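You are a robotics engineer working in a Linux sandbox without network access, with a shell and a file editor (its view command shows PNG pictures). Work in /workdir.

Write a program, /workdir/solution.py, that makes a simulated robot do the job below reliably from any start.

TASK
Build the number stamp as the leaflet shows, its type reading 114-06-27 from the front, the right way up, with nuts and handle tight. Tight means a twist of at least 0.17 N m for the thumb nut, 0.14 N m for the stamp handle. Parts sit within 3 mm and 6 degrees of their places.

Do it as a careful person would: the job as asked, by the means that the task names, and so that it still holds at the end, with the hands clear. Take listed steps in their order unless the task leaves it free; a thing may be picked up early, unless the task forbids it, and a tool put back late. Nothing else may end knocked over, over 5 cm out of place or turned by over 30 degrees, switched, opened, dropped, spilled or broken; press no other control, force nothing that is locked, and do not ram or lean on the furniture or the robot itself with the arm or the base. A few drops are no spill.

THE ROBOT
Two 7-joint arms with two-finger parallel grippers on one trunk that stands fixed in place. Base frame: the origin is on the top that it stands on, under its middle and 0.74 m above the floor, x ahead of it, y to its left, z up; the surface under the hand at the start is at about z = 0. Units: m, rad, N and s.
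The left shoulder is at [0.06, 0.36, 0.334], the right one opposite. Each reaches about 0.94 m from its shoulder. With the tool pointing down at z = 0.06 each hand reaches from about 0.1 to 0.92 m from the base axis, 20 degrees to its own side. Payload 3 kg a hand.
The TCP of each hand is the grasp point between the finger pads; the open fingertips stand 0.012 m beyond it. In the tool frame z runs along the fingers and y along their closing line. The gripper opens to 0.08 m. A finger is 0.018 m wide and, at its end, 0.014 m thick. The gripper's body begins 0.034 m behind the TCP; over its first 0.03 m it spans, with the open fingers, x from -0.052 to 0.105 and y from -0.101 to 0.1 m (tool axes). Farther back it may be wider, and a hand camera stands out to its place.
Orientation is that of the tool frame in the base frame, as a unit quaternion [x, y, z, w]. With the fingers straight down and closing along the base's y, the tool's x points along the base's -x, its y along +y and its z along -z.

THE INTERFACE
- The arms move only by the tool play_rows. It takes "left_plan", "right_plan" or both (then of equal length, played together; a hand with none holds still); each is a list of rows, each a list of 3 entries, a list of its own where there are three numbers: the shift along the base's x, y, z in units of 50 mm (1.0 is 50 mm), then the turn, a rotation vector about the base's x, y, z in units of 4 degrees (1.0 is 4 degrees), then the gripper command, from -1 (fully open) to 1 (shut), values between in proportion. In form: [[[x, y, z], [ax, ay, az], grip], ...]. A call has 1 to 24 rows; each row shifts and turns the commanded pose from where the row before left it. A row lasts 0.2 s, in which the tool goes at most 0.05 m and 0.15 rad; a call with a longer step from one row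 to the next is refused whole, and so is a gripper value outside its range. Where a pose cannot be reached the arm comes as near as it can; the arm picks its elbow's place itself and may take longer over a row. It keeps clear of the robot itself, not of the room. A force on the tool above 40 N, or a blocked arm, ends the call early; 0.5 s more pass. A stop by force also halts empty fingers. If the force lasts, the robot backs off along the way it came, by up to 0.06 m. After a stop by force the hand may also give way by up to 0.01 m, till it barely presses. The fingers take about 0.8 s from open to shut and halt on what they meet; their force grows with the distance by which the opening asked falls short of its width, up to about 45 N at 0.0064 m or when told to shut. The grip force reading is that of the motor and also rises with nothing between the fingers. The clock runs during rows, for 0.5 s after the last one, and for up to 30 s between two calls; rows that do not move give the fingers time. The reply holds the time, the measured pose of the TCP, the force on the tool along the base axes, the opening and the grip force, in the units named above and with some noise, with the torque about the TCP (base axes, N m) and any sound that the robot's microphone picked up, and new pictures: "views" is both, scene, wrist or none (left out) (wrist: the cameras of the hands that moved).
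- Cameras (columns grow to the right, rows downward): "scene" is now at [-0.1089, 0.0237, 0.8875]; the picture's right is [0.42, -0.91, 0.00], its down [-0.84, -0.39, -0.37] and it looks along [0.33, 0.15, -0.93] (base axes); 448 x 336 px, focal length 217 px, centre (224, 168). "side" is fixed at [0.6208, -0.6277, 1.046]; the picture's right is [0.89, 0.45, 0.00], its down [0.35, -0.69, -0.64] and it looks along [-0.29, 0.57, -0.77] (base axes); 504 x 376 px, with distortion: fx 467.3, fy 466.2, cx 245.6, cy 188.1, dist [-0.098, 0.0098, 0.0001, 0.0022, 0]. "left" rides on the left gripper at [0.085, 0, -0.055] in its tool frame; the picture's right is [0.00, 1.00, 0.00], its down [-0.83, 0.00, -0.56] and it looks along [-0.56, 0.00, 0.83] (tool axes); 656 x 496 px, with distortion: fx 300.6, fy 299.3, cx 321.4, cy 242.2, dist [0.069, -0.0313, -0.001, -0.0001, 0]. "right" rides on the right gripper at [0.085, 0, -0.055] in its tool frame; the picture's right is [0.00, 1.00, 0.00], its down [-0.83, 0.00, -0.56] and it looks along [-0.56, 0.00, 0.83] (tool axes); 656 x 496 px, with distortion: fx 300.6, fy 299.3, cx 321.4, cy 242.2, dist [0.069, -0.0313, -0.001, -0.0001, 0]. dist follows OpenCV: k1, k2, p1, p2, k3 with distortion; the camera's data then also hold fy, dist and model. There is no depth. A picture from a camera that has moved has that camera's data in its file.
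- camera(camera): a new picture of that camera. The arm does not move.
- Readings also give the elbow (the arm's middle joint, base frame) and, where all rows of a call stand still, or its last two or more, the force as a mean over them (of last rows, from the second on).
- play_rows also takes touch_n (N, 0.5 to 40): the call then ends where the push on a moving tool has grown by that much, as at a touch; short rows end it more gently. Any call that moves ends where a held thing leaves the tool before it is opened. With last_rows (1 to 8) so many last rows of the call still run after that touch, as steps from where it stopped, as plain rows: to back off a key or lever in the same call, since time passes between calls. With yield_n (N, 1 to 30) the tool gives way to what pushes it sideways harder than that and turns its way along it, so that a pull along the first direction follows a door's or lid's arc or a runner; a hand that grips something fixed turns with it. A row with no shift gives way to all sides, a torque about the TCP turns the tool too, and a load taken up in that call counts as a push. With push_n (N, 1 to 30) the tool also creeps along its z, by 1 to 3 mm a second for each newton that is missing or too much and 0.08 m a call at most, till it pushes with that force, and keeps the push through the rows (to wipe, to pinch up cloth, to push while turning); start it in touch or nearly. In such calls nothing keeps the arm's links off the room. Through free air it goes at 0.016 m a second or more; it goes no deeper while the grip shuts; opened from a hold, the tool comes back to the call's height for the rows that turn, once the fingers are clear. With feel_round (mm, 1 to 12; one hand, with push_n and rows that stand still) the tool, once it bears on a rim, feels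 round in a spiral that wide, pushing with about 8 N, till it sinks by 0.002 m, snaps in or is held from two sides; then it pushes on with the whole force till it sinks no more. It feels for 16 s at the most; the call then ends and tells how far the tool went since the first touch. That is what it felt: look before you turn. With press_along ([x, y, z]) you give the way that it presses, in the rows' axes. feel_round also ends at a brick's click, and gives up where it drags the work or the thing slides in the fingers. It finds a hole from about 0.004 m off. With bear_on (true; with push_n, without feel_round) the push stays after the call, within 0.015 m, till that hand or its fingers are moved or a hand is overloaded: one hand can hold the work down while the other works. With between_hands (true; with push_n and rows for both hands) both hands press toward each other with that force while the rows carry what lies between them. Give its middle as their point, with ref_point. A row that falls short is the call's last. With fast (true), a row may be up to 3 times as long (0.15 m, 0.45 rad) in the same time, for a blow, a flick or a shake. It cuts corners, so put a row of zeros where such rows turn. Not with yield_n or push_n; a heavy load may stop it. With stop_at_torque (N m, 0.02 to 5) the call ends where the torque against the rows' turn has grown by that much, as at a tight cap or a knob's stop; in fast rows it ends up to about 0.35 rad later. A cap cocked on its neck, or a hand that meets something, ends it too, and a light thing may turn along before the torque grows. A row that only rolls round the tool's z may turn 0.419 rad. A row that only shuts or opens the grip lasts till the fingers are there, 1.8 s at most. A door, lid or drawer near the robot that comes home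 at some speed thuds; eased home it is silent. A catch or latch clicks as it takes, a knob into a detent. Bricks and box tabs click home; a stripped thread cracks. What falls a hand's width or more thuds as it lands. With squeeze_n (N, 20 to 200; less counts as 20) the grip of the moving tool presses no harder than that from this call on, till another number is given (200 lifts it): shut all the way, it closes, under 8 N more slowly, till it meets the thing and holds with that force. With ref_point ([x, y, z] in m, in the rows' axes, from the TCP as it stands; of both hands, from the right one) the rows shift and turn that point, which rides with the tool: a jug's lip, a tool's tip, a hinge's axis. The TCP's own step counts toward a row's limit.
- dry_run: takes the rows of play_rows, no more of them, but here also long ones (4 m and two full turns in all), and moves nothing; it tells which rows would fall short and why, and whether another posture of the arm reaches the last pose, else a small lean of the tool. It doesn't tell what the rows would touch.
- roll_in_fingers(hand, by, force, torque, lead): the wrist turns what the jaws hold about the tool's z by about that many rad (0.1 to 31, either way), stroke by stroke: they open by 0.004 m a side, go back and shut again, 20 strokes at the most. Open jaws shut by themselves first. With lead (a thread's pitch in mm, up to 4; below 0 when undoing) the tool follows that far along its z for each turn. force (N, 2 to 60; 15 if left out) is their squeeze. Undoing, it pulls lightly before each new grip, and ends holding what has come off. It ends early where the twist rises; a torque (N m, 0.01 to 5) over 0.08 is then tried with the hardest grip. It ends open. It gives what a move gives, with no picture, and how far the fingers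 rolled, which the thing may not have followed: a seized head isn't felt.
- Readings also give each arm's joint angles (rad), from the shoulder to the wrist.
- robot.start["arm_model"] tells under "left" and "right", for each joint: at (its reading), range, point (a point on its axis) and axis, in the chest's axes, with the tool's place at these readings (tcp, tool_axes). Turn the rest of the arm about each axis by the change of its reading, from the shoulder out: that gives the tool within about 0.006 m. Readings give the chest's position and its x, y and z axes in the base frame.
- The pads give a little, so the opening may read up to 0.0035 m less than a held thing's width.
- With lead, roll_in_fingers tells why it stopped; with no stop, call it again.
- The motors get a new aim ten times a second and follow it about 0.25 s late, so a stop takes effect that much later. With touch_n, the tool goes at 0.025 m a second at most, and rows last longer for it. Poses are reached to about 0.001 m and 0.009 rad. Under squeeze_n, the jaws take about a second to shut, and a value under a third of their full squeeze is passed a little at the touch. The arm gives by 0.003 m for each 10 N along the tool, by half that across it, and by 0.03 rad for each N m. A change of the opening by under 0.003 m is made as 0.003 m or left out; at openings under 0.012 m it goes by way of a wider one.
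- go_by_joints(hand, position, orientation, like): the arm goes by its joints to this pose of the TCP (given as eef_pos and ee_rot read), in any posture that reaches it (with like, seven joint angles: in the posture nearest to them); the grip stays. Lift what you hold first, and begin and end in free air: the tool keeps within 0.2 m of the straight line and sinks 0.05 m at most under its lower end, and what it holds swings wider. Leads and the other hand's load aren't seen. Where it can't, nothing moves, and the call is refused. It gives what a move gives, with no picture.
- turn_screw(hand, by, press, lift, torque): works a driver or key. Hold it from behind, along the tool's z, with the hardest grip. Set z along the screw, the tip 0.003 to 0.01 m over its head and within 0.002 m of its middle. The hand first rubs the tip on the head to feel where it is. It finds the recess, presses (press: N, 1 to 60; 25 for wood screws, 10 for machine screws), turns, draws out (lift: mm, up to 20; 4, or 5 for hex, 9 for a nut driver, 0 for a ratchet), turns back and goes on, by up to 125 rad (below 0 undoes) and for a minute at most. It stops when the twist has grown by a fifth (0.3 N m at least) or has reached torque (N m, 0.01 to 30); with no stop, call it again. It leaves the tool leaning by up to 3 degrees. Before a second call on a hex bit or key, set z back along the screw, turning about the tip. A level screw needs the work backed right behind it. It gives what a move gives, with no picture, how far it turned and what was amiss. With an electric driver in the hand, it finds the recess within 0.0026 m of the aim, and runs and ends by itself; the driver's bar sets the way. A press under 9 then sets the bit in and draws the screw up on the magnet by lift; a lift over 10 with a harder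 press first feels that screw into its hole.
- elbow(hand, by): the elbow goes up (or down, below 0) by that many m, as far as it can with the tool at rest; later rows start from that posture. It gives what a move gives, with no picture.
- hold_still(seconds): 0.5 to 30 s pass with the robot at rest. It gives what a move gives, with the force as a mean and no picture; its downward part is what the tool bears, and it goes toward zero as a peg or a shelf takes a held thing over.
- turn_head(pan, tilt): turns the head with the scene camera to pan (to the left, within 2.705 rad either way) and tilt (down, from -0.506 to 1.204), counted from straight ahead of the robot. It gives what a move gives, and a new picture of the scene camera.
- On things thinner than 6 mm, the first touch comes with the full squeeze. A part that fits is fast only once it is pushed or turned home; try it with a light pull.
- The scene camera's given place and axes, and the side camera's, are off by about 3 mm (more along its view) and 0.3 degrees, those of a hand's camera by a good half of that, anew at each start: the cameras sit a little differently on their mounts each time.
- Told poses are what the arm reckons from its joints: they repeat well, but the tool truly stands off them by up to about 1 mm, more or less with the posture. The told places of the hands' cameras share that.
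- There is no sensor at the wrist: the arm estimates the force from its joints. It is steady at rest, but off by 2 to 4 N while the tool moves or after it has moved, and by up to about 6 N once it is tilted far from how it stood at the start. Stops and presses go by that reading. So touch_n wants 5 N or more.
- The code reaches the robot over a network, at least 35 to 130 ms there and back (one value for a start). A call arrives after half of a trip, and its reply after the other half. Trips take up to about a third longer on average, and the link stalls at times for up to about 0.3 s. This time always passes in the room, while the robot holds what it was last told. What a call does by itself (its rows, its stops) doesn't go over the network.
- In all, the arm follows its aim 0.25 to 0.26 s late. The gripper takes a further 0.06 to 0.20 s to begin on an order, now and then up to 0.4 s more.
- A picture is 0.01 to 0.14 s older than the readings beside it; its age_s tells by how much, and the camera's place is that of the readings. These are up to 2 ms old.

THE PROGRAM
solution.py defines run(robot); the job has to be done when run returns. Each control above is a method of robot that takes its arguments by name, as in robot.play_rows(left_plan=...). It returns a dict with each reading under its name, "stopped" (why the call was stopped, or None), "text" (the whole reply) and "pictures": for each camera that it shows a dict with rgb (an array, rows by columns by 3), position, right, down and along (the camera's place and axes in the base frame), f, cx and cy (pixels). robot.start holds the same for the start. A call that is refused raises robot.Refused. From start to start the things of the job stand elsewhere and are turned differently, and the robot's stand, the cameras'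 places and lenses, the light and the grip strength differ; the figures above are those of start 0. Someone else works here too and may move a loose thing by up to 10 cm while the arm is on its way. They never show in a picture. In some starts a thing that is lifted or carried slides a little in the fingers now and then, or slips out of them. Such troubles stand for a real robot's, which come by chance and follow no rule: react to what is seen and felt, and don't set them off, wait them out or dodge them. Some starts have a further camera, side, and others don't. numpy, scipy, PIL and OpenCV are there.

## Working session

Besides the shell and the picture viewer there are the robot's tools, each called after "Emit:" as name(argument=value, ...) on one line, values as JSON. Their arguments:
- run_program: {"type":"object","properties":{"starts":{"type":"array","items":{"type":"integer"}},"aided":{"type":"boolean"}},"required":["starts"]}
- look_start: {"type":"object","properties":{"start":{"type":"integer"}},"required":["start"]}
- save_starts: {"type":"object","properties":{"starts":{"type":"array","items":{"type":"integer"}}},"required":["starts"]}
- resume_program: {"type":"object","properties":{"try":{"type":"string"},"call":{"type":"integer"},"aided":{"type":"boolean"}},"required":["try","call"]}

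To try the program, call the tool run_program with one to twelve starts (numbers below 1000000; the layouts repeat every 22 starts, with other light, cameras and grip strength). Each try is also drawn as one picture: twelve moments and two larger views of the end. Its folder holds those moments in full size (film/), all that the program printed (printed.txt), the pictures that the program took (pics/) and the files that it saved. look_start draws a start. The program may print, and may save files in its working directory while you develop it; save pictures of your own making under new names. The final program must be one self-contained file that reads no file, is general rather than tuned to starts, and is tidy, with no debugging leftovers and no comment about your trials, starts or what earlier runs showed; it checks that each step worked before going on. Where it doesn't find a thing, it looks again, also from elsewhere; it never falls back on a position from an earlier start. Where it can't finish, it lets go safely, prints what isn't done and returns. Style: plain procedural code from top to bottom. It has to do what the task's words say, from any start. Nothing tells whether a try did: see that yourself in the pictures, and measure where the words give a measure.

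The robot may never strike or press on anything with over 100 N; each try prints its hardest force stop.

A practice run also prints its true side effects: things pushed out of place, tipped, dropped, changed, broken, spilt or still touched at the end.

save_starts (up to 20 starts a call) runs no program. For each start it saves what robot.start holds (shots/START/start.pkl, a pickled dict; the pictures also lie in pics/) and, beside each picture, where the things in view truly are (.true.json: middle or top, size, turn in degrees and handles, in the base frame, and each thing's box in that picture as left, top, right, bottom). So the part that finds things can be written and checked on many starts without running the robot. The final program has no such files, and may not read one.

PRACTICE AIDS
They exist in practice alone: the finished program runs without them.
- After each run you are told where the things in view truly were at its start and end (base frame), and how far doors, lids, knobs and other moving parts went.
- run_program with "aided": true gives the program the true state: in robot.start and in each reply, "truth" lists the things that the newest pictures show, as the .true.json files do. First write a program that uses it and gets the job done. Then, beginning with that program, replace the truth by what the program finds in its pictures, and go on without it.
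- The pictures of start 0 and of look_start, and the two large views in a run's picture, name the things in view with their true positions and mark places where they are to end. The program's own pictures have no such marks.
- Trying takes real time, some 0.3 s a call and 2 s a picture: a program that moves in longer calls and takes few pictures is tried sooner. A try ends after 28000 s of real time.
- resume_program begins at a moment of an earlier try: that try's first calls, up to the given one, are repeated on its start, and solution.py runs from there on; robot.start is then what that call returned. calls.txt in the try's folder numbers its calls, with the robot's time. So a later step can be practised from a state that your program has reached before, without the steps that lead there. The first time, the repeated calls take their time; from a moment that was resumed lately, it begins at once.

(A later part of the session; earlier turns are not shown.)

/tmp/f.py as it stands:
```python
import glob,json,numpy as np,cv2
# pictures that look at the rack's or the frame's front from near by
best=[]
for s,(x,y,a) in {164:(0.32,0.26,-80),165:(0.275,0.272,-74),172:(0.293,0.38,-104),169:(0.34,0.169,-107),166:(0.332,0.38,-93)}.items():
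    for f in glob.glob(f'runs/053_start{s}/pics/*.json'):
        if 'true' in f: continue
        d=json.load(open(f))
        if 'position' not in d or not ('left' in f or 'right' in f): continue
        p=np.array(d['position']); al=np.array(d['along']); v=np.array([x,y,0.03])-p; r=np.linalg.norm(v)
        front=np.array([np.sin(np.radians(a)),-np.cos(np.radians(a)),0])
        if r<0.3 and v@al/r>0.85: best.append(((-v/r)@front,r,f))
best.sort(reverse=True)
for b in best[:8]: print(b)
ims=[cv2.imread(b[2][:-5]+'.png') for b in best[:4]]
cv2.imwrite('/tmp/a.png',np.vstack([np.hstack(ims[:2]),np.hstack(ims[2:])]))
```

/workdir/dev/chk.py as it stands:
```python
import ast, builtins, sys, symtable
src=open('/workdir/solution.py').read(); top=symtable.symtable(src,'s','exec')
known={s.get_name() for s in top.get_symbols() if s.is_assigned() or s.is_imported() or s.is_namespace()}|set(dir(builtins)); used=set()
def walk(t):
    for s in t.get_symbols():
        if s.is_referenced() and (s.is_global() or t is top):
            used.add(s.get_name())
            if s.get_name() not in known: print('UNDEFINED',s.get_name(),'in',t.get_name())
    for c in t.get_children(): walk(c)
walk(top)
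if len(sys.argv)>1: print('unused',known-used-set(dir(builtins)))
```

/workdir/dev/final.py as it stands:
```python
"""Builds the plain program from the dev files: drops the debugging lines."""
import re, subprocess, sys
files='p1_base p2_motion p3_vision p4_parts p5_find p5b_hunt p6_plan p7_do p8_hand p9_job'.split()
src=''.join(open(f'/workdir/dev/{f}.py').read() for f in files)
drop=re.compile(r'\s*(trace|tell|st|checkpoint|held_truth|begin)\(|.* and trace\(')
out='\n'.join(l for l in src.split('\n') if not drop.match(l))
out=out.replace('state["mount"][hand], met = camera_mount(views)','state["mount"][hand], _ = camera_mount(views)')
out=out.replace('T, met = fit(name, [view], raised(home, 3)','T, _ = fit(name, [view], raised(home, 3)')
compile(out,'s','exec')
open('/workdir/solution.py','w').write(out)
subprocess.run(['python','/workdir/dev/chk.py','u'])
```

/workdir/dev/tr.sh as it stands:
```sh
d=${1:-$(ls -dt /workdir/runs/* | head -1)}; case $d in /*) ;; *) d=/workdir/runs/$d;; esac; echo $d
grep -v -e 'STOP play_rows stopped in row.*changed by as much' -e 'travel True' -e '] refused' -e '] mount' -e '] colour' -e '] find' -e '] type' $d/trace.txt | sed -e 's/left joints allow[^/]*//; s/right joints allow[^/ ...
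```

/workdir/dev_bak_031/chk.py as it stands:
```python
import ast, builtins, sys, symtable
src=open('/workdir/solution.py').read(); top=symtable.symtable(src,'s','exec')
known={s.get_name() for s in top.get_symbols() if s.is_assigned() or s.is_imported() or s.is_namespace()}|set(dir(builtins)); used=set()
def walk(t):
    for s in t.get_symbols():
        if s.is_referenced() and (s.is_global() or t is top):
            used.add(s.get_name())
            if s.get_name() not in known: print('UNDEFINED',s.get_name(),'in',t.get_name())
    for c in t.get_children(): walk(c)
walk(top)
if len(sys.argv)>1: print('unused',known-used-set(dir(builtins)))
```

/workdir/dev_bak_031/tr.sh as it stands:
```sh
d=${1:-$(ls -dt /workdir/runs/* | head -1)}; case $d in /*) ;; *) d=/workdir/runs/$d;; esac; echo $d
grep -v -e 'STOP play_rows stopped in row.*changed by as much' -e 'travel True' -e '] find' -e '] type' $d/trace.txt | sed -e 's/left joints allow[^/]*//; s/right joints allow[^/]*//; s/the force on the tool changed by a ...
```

Emit:
run_program(starts=[196,197,198,199,200,201,202,203,204,205,206,207])

```text
start 196: the program ran to its end; ended at 919 s after 744 calls; force stops 0; side effects: none; picture: runs/058_start196/film.png
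truly, at the start (base frame, m): stamp frame middle [0.133, -0.09, 0.023], turned -111.0 degrees; number type middle [0.338, 0.383, 0.023], turned -57.0 degrees; number type middle [0.41, 0.375, 0.023], turned -57.0 degrees; number type middle [0.34, 0.276, 0.023], turned -57.0 degrees; dash type middle [0.36, 0.452, 0.023], turned -57.0 degrees; number type middle [0.266, 0.392, 0.023], turned -57.0 degrees; number type middle [0.387, 0.306, 0.023], turned -57.0 degrees; dash type middle [0.315, 0.314, 0.023], turned -57.0 degrees; number type middle [0.385, 0.413, 0.023], turned -57.0 degrees; number type middle [0.313, 0.422, 0.023], turned -57.0 degrees; stamp cover middle [0.46, -0.259, 0.008], turned 105.0 degrees; thumb nut middle [0.292, 0.07, 0.008], turned -46.0 degrees; thumb nut middle [0.294, -0.003, 0.008], turned 130.0 degrees; stamp handle middle [0.369, -0.133, 0.018], turned -91.0 degrees; stamp leaflet middle [0.588, 0.142, 0.133], turned -92.0 degrees; spare type middle [0.362, 0.345, 0.023], turned -57.0 degrees
truly, at the end (base frame, m): stamp frame middle [0.238, 0.099, 0.04], turned -90.0 degrees; number type middle [0.244, 0.171, 0.033], turned -90.0 degrees; number type middle [0.244, 0.153, 0.033], turned -90.0 degrees; number type middle [0.245, 0.135, 0.033], turned -90.0 degrees; dash type middle [0.245, 0.063, 0.033], turned -90.0 degrees; number type middle [0.245, 0.099, 0.033], turned -90.0 degrees; number type middle [0.245, 0.081, 0.033], turned -90.0 degrees; dash type middle [0.245, 0.117, 0.033], turned -90.0 degrees; number type middle [0.245, 0.045, 0.033], turned -90.0 degrees; number type middle [0.245, 0.027, 0.033], turned -90.0 degrees; stamp cover middle [0.245, 0.1, 0.058], turned -90.0 degrees; thumb nut middle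 [0.245, 0.199, 0.064], turned 101.0 degrees; thumb nut middle [0.245, -0.001, 0.064], turned -123.0 degrees; stamp handle middle [0.245, 0.1, 0.078], turned -118.0 degrees
The stamp is built and reads 114-06-27.

start 197: the program ran to its end; ended at 1117 s after 847 calls; force stops 0; side effects: none; picture: runs/058_start197/film.png
truly, at the start (base frame, m): stamp frame middle [0.055, -0.168, 0.023], turned 144.0 degrees; number type middle [0.268, 0.325, 0.023], turned -114.0 degrees; number type middle [0.301, 0.26, 0.023], turned -114.0 degrees; number type middle [0.18, 0.263, 0.023], turned -114.0 degrees; dash type middle [0.338, 0.344, 0.023], turned -114.0 degrees; number type middle [0.235, 0.389, 0.023], turned -114.0 degrees; number type middle [0.231, 0.24, 0.023], turned -114.0 degrees; dash type middle [0.198, 0.305, 0.023], turned -114.0 degrees; number type middle [0.319, 0.302, 0.023], turned -114.0 degrees; number type middle [0.287, 0.367, 0.023], turned -114.0 degrees; stamp cover middle [0.257, -0.319, 0.02], turned -99.0 degrees; thumb nut middle [0.219, -0.132, 0.008], turned -164.0 degrees; thumb nut middle [0.279, -0.113, 0.008], turned 166.0 degrees; stamp handle middle [0.334, -0.182, 0.018], turned -4.0 degrees; stamp leaflet middle [0.482, -0.051, 0.133], turned -95.0 degrees; spare type middle [0.217, 0.347, 0.023], turned -114.0 degrees
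truly, at the end (base frame, m): stamp frame middle [0.188, 0.05, 0.04], turned -90.0 degrees; number type middle [0.195, 0.123, 0.033], turned -90.0 degrees; number type middle [0.195, 0.104, 0.033], turned -90.0 degrees; number type middle [0.195, 0.086, 0.033], turned -90.0 degrees; dash type middle [0.196, 0.015, 0.033], turned -90.0 degrees; number type middle [0.195, 0.05, 0.033], turned -90.0 degrees; number type middle [0.195, 0.033, 0.033], turned -90.0 degrees; dash type middle [0.195, 0.068, 0.033], turned -90.0 degrees; number type middle [0.196, -0.003, 0.033], turned -89.0 degrees; number type middle [0.196, -0.021, 0.033], turned -90.0 degrees; stamp cover middle [0.195, 0.05, 0.058], turned 90.0 degrees; thumb nut middle [0.195, -0.05, 0.064], turned 66.0 degrees; thumb nut middle [0.195, 0.15, 0.064], turned -77.0 degrees; stamp handle middle [0.195, 0.05, 0.078], turned -92.0 degrees
The stamp is built and reads 114-06-27.

start 198: the program ran to its end; ended at 1234 s after 1080 calls; force stops 0; side effects: none; picture: runs/058_start198/film.png
truly, at the start (base frame, m): stamp frame middle [0.155, -0.061, 0.023], turned -77.0 degrees; number type middle [0.244, 0.505, 0.023], turned -56.0 degrees; number type middle [0.316, 0.499, 0.023], turned -56.0 degrees; number type middle [0.25, 0.398, 0.023], turned -56.0 degrees; dash type middle [0.264, 0.575, 0.023], turned -56.0 degrees; number type middle [0.172, 0.512, 0.023], turned -56.0 degrees; number type middle [0.296, 0.43, 0.023], turned -56.0 degrees; dash type middle [0.224, 0.436, 0.023], turned -56.0 degrees; number type middle [0.29, 0.537, 0.023], turned -56.0 degrees; number type middle [0.218, 0.543, 0.023], turned -56.0 degrees; stamp cover middle [0.304, -0.016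, 0.018], turned -87.0 degrees; thumb nut middle [0.372, 0.112, 0.008], turned -113.0 degrees; thumb nut middle [0.384, -0.084, 0.008], turned -84.0 degrees; stamp handle middle [0.46, -0.092, 0.018], turned 121.0 degrees; stamp leaflet middle [0.531, 0.226, 0.133], turned -97.0 degrees; spare type middle [0.198, 0.474, 0.023], turned -56.0 degrees
truly, at the end (base frame, m): stamp frame middle [0.238, 0.199, 0.04], turned -90.0 degrees; number type middle [0.244, 0.271, 0.033], turned -90.0 degrees; number type middle [0.244, 0.253, 0.033], turned -90.0 degrees; number type middle [0.245, 0.235, 0.033], turned -90.0 degrees; dash type middle [0.245, 0.163, 0.033], turned -90.0 degrees; number type middle [0.245, 0.199, 0.033], turned -90.0 degrees; number type middle [0.245, 0.181, 0.033], turned -90.0 degrees; dash type middle [0.245, 0.217, 0.033], turned -90.0 degrees; number type middle [0.245, 0.145, 0.033], turned -90.0 degrees; number type middle [0.245, 0.127, 0.033], turned -90.0 degrees; stamp cover middle [0.245, 0.2, 0.058], turned -90.0 degrees; thumb nut middle [0.245, 0.099, 0.064], turned 59.0 degrees; thumb nut middle [0.245, 0.299, 0.064], turned -91.0 degrees; stamp handle middle [0.245, 0.2, 0.078], turned 74.0 degrees
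The stamp is built and reads 114-06-27.

start 199: the program ran to its end; ended at 1119 s after 1080 calls; force stops 0; side effects: none; picture: runs/058_start199/film.png
truly, at the start (base frame, m): stamp frame middle [0.099, -0.117, 0.023], turned -94.0 degrees; number type middle [0.259, 0.531, 0.023], turned -57.0 degrees; number type middle [0.331, 0.523, 0.023], turned -57.0 degrees; number type middle [0.262, 0.423, 0.023], turned -57.0 degrees; dash type middle [0.28, 0.6, 0.023], turned -57.0 degrees; number type middle [0.187, 0.539, 0.023], turned -57.0 degrees; number type middle [0.309, 0.454, 0.023], turned -57.0 degrees; dash type middle [0.237, 0.462, 0.023], turned -57.0 degrees; number type middle [0.306, 0.562, 0.023], turned -57.0 degrees; number type middle [0.233, 0.569, 0.023], turned -57.0 degrees; stamp cover middle [0.272, 0.03, 0.008], turned 26.0 degrees; thumb nut middle [0.366, 0.006, 0.008], turned -91.0 degrees; stamp handle middle [0.26, -0.213, 0.018], turned -8.0 degrees; stamp leaflet middle [0.512, 0.151, 0.133], turned -92.0 degrees; spare type middle [0.284, 0.492, 0.023], turned -57.0 degrees; spare type middle [0.356, 0.485, 0.023], turned -57.0 degrees
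truly, at the end (base frame, m): stamp frame middle [0.238, 0.199, 0.04], turned -90.0 degrees; number type middle [0.244, 0.271, 0.033], turned -90.0 degrees; number type middle [0.244, 0.253, 0.033], turned -90.0 degrees; number type middle [0.245, 0.235, 0.033], turned -90.0 degrees; dash type middle [0.245, 0.163, 0.033], turned -90.0 degrees; number type middle [0.245, 0.199, 0.033], turned -90.0 degrees; number type middle [0.245, 0.181, 0.033], turned -90.0 degrees; dash type middle [0.245, 0.217, 0.033], turned -90.0 degrees; number type middle [0.246, 0.145, 0.033], turned -90.0 degrees; number type middle [0.246, 0.127, 0.033], turned -90.0 degrees; stamp cover middle [0.245, 0.199, 0.058], turned 90.0 degrees; thumb nut middle [0.246, 0.099, 0.064], turned 76.0 degrees; thumb nut middle [0.245, 0.299, 0.064], turned -106.0 degrees; stamp handle middle [0.245, 0.199, 0.078], turned -94.0 degrees
The stamp is built and reads 114-06-27.

start 200: the program ran to its end; ended at 1010 s after 751 calls; force stops 0; side effects: none; picture: runs/058_start200/film.png
truly, at the start (base frame, m): stamp frame middle [0.142, -0.084, 0.023], turned -106.0 degrees; number type middle [0.268, 0.413, 0.023], turned -89.0 degrees; number type middle [0.324, 0.368, 0.023], turned -89.0 degrees; number type middle [0.213, 0.32, 0.023], turned -89.0 degrees; dash type middle [0.323, 0.46, 0.023], turned -89.0 degrees; number type middle [0.211, 0.458, 0.023], turned -89.0 degrees; number type middle [0.269, 0.321, 0.023], turned -89.0 degrees; dash type middle [0.213, 0.366, 0.023], turned -89.0 degrees; number type middle [0.324, 0.414, 0.023], turned -89.0 degrees; number type middle [0.267, 0.459, 0.023], turned -89.0 degrees; stamp cover middle [0.294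, -0.071, 0.02], turned -102.0 degrees; thumb nut middle [0.399, -0.074, 0.008], turned -82.0 degrees; thumb nut middle [0.489, -0.128, 0.008], turned -87.0 degrees; stamp handle middle [0.248, -0.327, 0.018], turned 42.0 degrees; stamp leaflet middle [0.559, 0.206, 0.133], turned -100.0 degrees; cover rest middle [0.289, -0.121, 0.006], turned -85.0 degrees
truly, at the end (base frame, m): stamp frame middle [0.238, 0.1, 0.04], turned -90.0 degrees; number type middle [0.244, 0.173, 0.033], turned -91.0 degrees; number type middle [0.245, 0.155, 0.033], turned -89.0 degrees; number type middle [0.245, 0.137, 0.033], turned -90.0 degrees; dash type middle [0.246, 0.064, 0.033], turned -90.0 degrees; number type middle [0.245, 0.1, 0.033], turned -90.0 degrees; number type middle [0.245, 0.083, 0.033], turned -90.0 degrees; dash type middle [0.245, 0.119, 0.033], turned -89.0 degrees; number type middle [0.245, 0.047, 0.033], turned -90.0 degrees; number type middle [0.246, 0.028, 0.033], turned -90.0 degrees; stamp cover middle [0.245, 0.1, 0.058], turned -90.0 degrees; thumb nut middle [0.245, 0.2, 0.064], turned 117.0 degrees; thumb nut middle [0.246, 0.0, 0.064], turned 85.0 degrees; stamp handle middle [0.245, 0.1, 0.078], turned 14.0 degrees
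The stamp is built and reads 114-06-27.

start 201: the program ran to its end; ended at 1188 s after 861 calls; force stops 0; side effects: none; picture: runs/058_start201/film.png
truly, at the start (base frame, m): stamp frame middle [0.046, -0.24, 0.023], turned -3.0 degrees; number type middle [0.271, 0.293, 0.023], turned -103.0 degrees; number type middle [0.315, 0.236, 0.023], turned -103.0 degrees; number type middle [0.196, 0.216, 0.023], turned -103.0 degrees; dash type middle [0.336, 0.325, 0.023], turned -103.0 degrees; number type middle [0.227, 0.351, 0.023], turned -103.0 degrees; number type middle [0.25, 0.204, 0.023], turned -103.0 degrees; dash type middle [0.206, 0.261, 0.023], turned -103.0 degrees; number type middle [0.326, 0.28, 0.023], turned -103.0 degrees; number type middle [0.282, 0.338, 0.023], turned -103.0 degrees; stamp cover middle [0.259, -0.261, 0.017], turned 106.0 degrees; thumb nut middle [0.379, -0.067, 0.008], turned -56.0 degrees; thumb nut middle [0.491, -0.163, 0.008], turned 29.0 degrees; stamp handle middle [0.354, -0.451, 0.018], turned -135.0 degrees; stamp leaflet middle [0.56, 0.112, 0.133], turned -102.0 degrees; spare type middle [0.305, 0.191, 0.023], turned -103.0 degrees
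truly, at the end (base frame, m): stamp frame middle [0.238, 0.0, 0.04], turned -90.0 degrees; number type middle [0.245, 0.072, 0.033], turned -90.0 degrees; number type middle [0.245, 0.054, 0.033], turned -90.0 degrees; number type middle [0.245, 0.036, 0.033], turned -90.0 degrees; dash type middle [0.246, -0.036, 0.033], turned -90.0 degrees; number type middle [0.245, 0.0, 0.033], turned -90.0 degrees; number type middle [0.245, -0.018, 0.033], turned -90.0 degrees; dash type middle [0.245, 0.018, 0.033], turned -90.0 degrees; number type middle [0.246, -0.054, 0.033], turned -90.0 degrees; number type middle [0.246, -0.072, 0.033], turned -90.0 degrees; stamp cover middle [0.244, 0.0, 0.058], turned 90.0 degrees; thumb nut middle [0.245, 0.1, 0.064], turned 121.0 degrees; thumb nut middle [0.245, -0.1, 0.064], turned 143.0 degrees; stamp handle middle [0.244, 0.0, 0.078], turned -162.0 degrees
The stamp is built and reads 114-06-27.

start 202: the program ran to its end; ended at 992 s after 784 calls; force stops 0; side effects: none; picture: runs/058_start202/film.png
truly, at the start (base frame, m): stamp frame middle [0.082, -0.208, 0.023], turned -35.0 degrees; number type middle [0.254, 0.225, 0.023], turned -64.0 degrees; number type middle [0.325, 0.208, 0.023], turned -64.0 degrees; number type middle [0.244, 0.118, 0.023], turned -64.0 degrees; dash type middle [0.285, 0.291, 0.023], turned -64.0 degrees; number type middle [0.184, 0.242, 0.023], turned -64.0 degrees; number type middle [0.294, 0.142, 0.023], turned -64.0 degrees; dash type middle [0.224, 0.159, 0.023], turned -64.0 degrees; number type middle [0.305, 0.249, 0.023], turned -64.0 degrees; number type middle [0.234, 0.266, 0.023], turned -64.0 degrees; stamp cover middle [0.362, -0.14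, 0.008], turned -99.0 degrees; thumb nut middle [0.397, -0.309, 0.008], turned -58.0 degrees; thumb nut middle [0.394, -0.429, 0.008], turned 145.0 degrees; stamp handle middle [0.26, -0.522, 0.018], turned 29.0 degrees; stamp leaflet middle [0.555, 0.017, 0.133], turned -78.0 degrees; cover rest middle [0.29, -0.39, 0.006], turned -90.0 degrees
truly, at the end (base frame, m): stamp frame middle [0.238, -0.101, 0.04], turned -90.0 degrees; number type middle [0.245, -0.029, 0.033], turned -89.0 degrees; number type middle [0.244, -0.047, 0.033], turned -90.0 degrees; number type middle [0.244, -0.065, 0.033], turned -90.0 degrees; dash type middle [0.244, -0.137, 0.033], turned -90.0 degrees; number type middle [0.244, -0.101, 0.033], turned -90.0 degrees; number type middle [0.244, -0.119, 0.033], turned -90.0 degrees; dash type middle [0.244, -0.083, 0.033], turned -90.0 degrees; number type middle [0.245, -0.155, 0.033], turned -90.0 degrees; number type middle [0.245, -0.173, 0.033], turned -90.0 degrees; stamp cover middle [0.245, -0.101, 0.058], turned -90.0 degrees; thumb nut middle [0.245, -0.201, 0.064], turned 58.0 degrees; thumb nut middle [0.244, -0.001, 0.064], turned -38.0 degrees; stamp handle middle [0.245, -0.101, 0.078], turned -18.0 degrees
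The stamp is built and reads 114-06-27.

start 203: the program ran to its end; ended at 1359 s after 1382 calls; force stops 0; side effects: none; picture: runs/058_start203/film.png
truly, at the start (base frame, m): stamp frame middle [0.185, -0.592, 0.023], turned -96.0 degrees; number type middle [0.204, 0.084, 0.023], turned -97.0 degrees; number type middle [0.254, 0.031, 0.023], turned -97.0 degrees; number type middle [0.138, -0.001, 0.023], turned -97.0 degrees; dash type middle [0.266, 0.123, 0.023], turned -97.0 degrees; number type middle [0.154, 0.136, 0.023], turned -97.0 degrees; number type middle [0.193, -0.008, 0.023], turned -97.0 degrees; dash type middle [0.143, 0.045, 0.023], turned -97.0 degrees; number type middle [0.26, 0.077, 0.023], turned -97.0 degrees; number type middle [0.21, 0.129, 0.023], turned -97.0 degrees; stamp cover middle [0.298, -0.512, 0.02], turned -89.0 degrees; thumb nut middle [0.331, -0.296, 0.008], turned 95.0 degrees; thumb nut middle [0.384, -0.399, 0.008], turned -116.0 degrees; stamp handle middle [0.439, -0.517, 0.018], turned -73.0 degrees; stamp leaflet middle [0.519, -0.095, 0.133], turned -71.0 degrees; cover rest middle [0.298, -0.512, 0.006], turned -89.0 degrees
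truly, at the end (base frame, m): stamp frame middle [0.238, -0.201, 0.04], turned -90.0 degrees; number type middle [0.244, -0.129, 0.033], turned -90.0 degrees; number type middle [0.245, -0.147, 0.033], turned -90.0 degrees; number type middle [0.245, -0.165, 0.033], turned -90.0 degrees; dash type middle [0.245, -0.237, 0.033], turned -90.0 degrees; number type middle [0.245, -0.201, 0.033], turned -90.0 degrees; number type middle [0.245, -0.219, 0.033], turned -90.0 degrees; dash type middle [0.245, -0.183, 0.033], turned -90.0 degrees; number type middle [0.245, -0.255, 0.033], turned -90.0 degrees; number type middle [0.245, -0.273, 0.033], turned -90.0 degrees; stamp cover middle [0.245, -0.201, 0.058], turned -90.0 degrees; thumb nut middle [0.244, -0.101, 0.064], turned 166.0 degrees; stamp handle middle [0.245, -0.201, 0.078], turned -165.0 degrees
The stamp is built and reads 114-06-27.

start 204: the program ran to its end; ended at 974 s after 1027 calls; force stops 0; side effects: none; picture: runs/058_start204/film.png
truly, at the start (base frame, m): stamp frame middle [0.154, -0.107, 0.023], turned -61.0 degrees; number type middle [0.315, 0.518, 0.023], turned -72.0 degrees; number type middle [0.382, 0.491, 0.023], turned -72.0 degrees; number type middle [0.289, 0.413, 0.023], turned -72.0 degrees; dash type middle [0.354, 0.578, 0.023], turned -72.0 degrees; number type middle [0.343, 0.43, 0.023], turned -72.0 degrees; dash type middle [0.276, 0.457, 0.023], turned -72.0 degrees; number type middle [0.368, 0.535, 0.023], turned -72.0 degrees; number type middle [0.301, 0.561, 0.023], turned -72.0 degrees; stamp cover middle [0.397, 0.098, 0.008], turned 122.0 degrees; thumb nut middle [0.377, 0.067, 0.008], turned -98.0 degrees; thumb nut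 middle [0.362, -0.128, 0.008], turned 99.0 degrees; stamp handle middle [0.43, -0.211, 0.018], turned 140.0 degrees; spare type middle [0.396, 0.447, 0.023], turned -72.0 degrees; spare type middle [0.329, 0.474, 0.023], turned -72.0 degrees; type rack middle [0.322, 0.496, 0.008], turned -72.0 degrees
truly, at the end (base frame, m): stamp frame middle [0.238, 0.2, 0.04], turned -90.0 degrees; number type middle [0.245, 0.272, 0.033], turned -90.0 degrees; number type middle [0.245, 0.254, 0.033], turned -90.0 degrees; number type middle [0.245, 0.236, 0.033], turned -90.0 degrees; dash type middle [0.246, 0.164, 0.033], turned -90.0 degrees; number type middle [0.245, 0.2, 0.033], turned -90.0 degrees; number type middle [0.245, 0.182, 0.033], turned -90.0 degrees; dash type middle [0.245, 0.218, 0.033], turned -90.0 degrees; number type middle [0.246, 0.146, 0.033], turned -90.0 degrees; number type middle [0.246, 0.128, 0.033], turned -90.0 degrees; stamp cover middle [0.245, 0.2, 0.058], turned -90.0 degrees; thumb nut middle [0.246, 0.1, 0.064], turned 74.0 degrees; thumb nut middle [0.245, 0.3, 0.064], turned 61.0 degrees; stamp handle middle [0.245, 0.2, 0.078], turned 134.0 degrees
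The stamp is built and reads 114-06-27.

start 205: the program ran to its end; ended at 1245 s after 895 calls; force stops 0; side effects: none; picture: runs/058_start205/film.png
truly, at the start (base frame, m): stamp frame middle [0.448, -0.515, 0.023], turned 86.0 degrees; number type middle [0.184, 0.172, 0.023], turned -77.0 degrees; number type middle [0.249, 0.14, 0.023], turned -77.0 degrees; number type middle [0.15, 0.07, 0.023], turned -77.0 degrees; dash type middle [0.228, 0.23, 0.023], turned -77.0 degrees; number type middle [0.119, 0.204, 0.023], turned -77.0 degrees; number type middle [0.205, 0.083, 0.023], turned -77.0 degrees; dash type middle [0.14, 0.115, 0.023], turned -77.0 degrees; number type middle [0.239, 0.185, 0.023], turned -77.0 degrees; number type middle [0.174, 0.217, 0.023], turned -77.0 degrees; stamp cover middle [0.405, -0.154, 0.008], turned -117.0 degrees; thumb nut middle [0.343, -0.216, 0.008], turned -101.0 degrees; thumb nut middle [0.28, -0.251, 0.008], turned -87.0 degrees; stamp handle middle [0.376, -0.351, 0.018], turned -63.0 degrees; stamp leaflet middle [0.6, -0.124, 0.133], turned -88.0 degrees; spare type middle [0.26, 0.095, 0.023], turned -77.0 degrees
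truly, at the end (base frame, m): stamp frame middle [0.238, -0.1, 0.04], turned -90.0 degrees; number type middle [0.244, -0.027, 0.033], turned -90.0 degrees; number type middle [0.244, -0.045, 0.033], turned -90.0 degrees; number type middle [0.244, -0.063, 0.033], turned -89.0 degrees; dash type middle [0.245, -0.135, 0.033], turned -90.0 degrees; number type middle [0.245, -0.099, 0.033], turned -90.0 degrees; number type middle [0.245, -0.117, 0.033], turned -90.0 degrees; dash type middle [0.245, -0.081, 0.033], turned -90.0 degrees; number type middle [0.246, -0.153, 0.033], turned -90.0 degrees; number type middle [0.246, -0.171, 0.033], turned -90.0 degrees; stamp cover middle [0.245, -0.1, 0.058], turned -90.0 degrees; thumb nut middle [0.244, 0.001, 0.064], turned -102.0 degrees; thumb nut middle [0.246, -0.199, 0.064], turned 173.0 degrees; stamp handle middle [0.245, -0.1, 0.078], turned -148.0 degrees
The stamp is built and reads 114-06-27.

start 206: the program ran to its end; ended at 973 s after 758 calls; force stops 0; side effects: none; picture: runs/058_start206/film.png
truly, at the start (base frame, m): stamp frame middle [0.113, -0.236, 0.023], turned 171.0 degrees; number type middle [0.338, 0.257, 0.023], turned -99.0 degrees; number type middle [0.386, 0.203, 0.023], turned -99.0 degrees; number type middle [0.268, 0.174, 0.023], turned -99.0 degrees; dash type middle [0.4, 0.294, 0.023], turned -99.0 degrees; number type middle [0.289, 0.311, 0.023], turned -99.0 degrees; number type middle [0.324, 0.166, 0.023], turned -99.0 degrees; dash type middle [0.275, 0.22, 0.023], turned -99.0 degrees; number type middle [0.393, 0.249, 0.023], turned -99.0 degrees; number type middle [0.345, 0.303, 0.023], turned -99.0 degrees; stamp cover middle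 [0.286, -0.305, 0.02], turned -88.0 degrees; thumb nut middle [0.403, -0.215, 0.008], turned -87.0 degrees; thumb nut middle [0.323, -0.135, 0.008], turned -114.0 degrees; stamp handle middle [0.355, -0.342, 0.018], turned 95.0 degrees; stamp leaflet middle [0.566, -0.018, 0.133], turned -98.0 degrees; spare type middle [0.331, 0.212, 0.023], turned -99.0 degrees
truly, at the end (base frame, m): stamp frame middle [0.238, 0.0, 0.04], turned -90.0 degrees; number type middle [0.244, 0.072, 0.033], turned -90.0 degrees; number type middle [0.244, 0.054, 0.033], turned -90.0 degrees; number type middle [0.245, 0.036, 0.033], turned -90.0 degrees; dash type middle [0.245, -0.036, 0.033], turned -90.0 degrees; number type middle [0.245, 0.0, 0.033], turned -90.0 degrees; number type middle [0.245, -0.018, 0.033], turned -90.0 degrees; dash type middle [0.245, 0.018, 0.033], turned -90.0 degrees; number type middle [0.246, -0.054, 0.033], turned -90.0 degrees; number type middle [0.246, -0.072, 0.033], turned -90.0 degrees; stamp cover middle [0.246, -0.001, 0.058], turned -90.0 degrees; thumb nut middle [0.246, -0.1, 0.064], turned 19.0 degrees; thumb nut middle [0.244, 0.1, 0.064], turned 54.0 degrees; stamp handle middle [0.246, -0.001, 0.078], turned 8.0 degrees
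The stamp is built and reads 114-06-27.

start 207: the program ran to its end; ended at 881 s after 701 calls; force stops 0; side effects: none; picture: runs/058_start207/film.png
truly, at the start (base frame, m): stamp frame middle [0.214, -0.198, 0.023], turned -85.0 degrees; number type middle [0.359, 0.384, 0.023], turned -93.0 degrees; number type middle [0.413, 0.335, 0.023], turned -93.0 degrees; number type middle [0.298, 0.296, 0.023], turned -93.0 degrees; dash type middle [0.418, 0.427, 0.023], turned -93.0 degrees; number type middle [0.306, 0.433, 0.023], turned -93.0 degrees; number type middle [0.354, 0.293, 0.023], turned -93.0 degrees; dash type middle [0.301, 0.341, 0.023], turned -93.0 degrees; number type middle [0.415, 0.381, 0.023], turned -93.0 degrees; number type middle [0.362, 0.43, 0.023], turned -93.0 degrees; stamp cover middle [0.14, -0.162, 0.008], turned -85.0 degrees; thumb nut middle [0.38, -0.021, 0.008], turned -94.0 degrees; thumb nut middle [0.374, -0.177, 0.008], turned -102.0 degrees; stamp handle middle [0.408, -0.314, 0.018], turned 101.0 degrees; stamp leaflet middle [0.578, 0.077, 0.133], turned -94.0 degrees; spare type middle [0.357, 0.338, 0.023], turned -93.0 degrees
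truly, at the end (base frame, m): stamp frame middle [0.238, 0.099, 0.04], turned -90.0 degrees; number type middle [0.244, 0.171, 0.033], turned -90.0 degrees; number type middle [0.245, 0.153, 0.033], turned -89.0 degrees; number type middle [0.245, 0.135, 0.033], turned -89.0 degrees; dash type middle [0.246, 0.063, 0.033], turned -90.0 degrees; number type middle [0.245, 0.099, 0.033], turned -90.0 degrees; number type middle [0.245, 0.081, 0.033], turned -90.0 degrees; dash type middle [0.245, 0.117, 0.033], turned -90.0 degrees; number type middle [0.246, 0.045, 0.033], turned -90.0 degrees; number type middle [0.246, 0.027, 0.033], turned -90.0 degrees; stamp cover middle [0.245, 0.099, 0.058], turned 90.0 degrees; thumb nut middle [0.245, 0.199, 0.064], turned 92.0 degrees; thumb nut middle [0.246, -0.001, 0.064], turned 2.0 degrees; stamp handle middle [0.245, 0.099, 0.078], turned 74.0 degrees
The stamp is built and reads 114-06-27.
```

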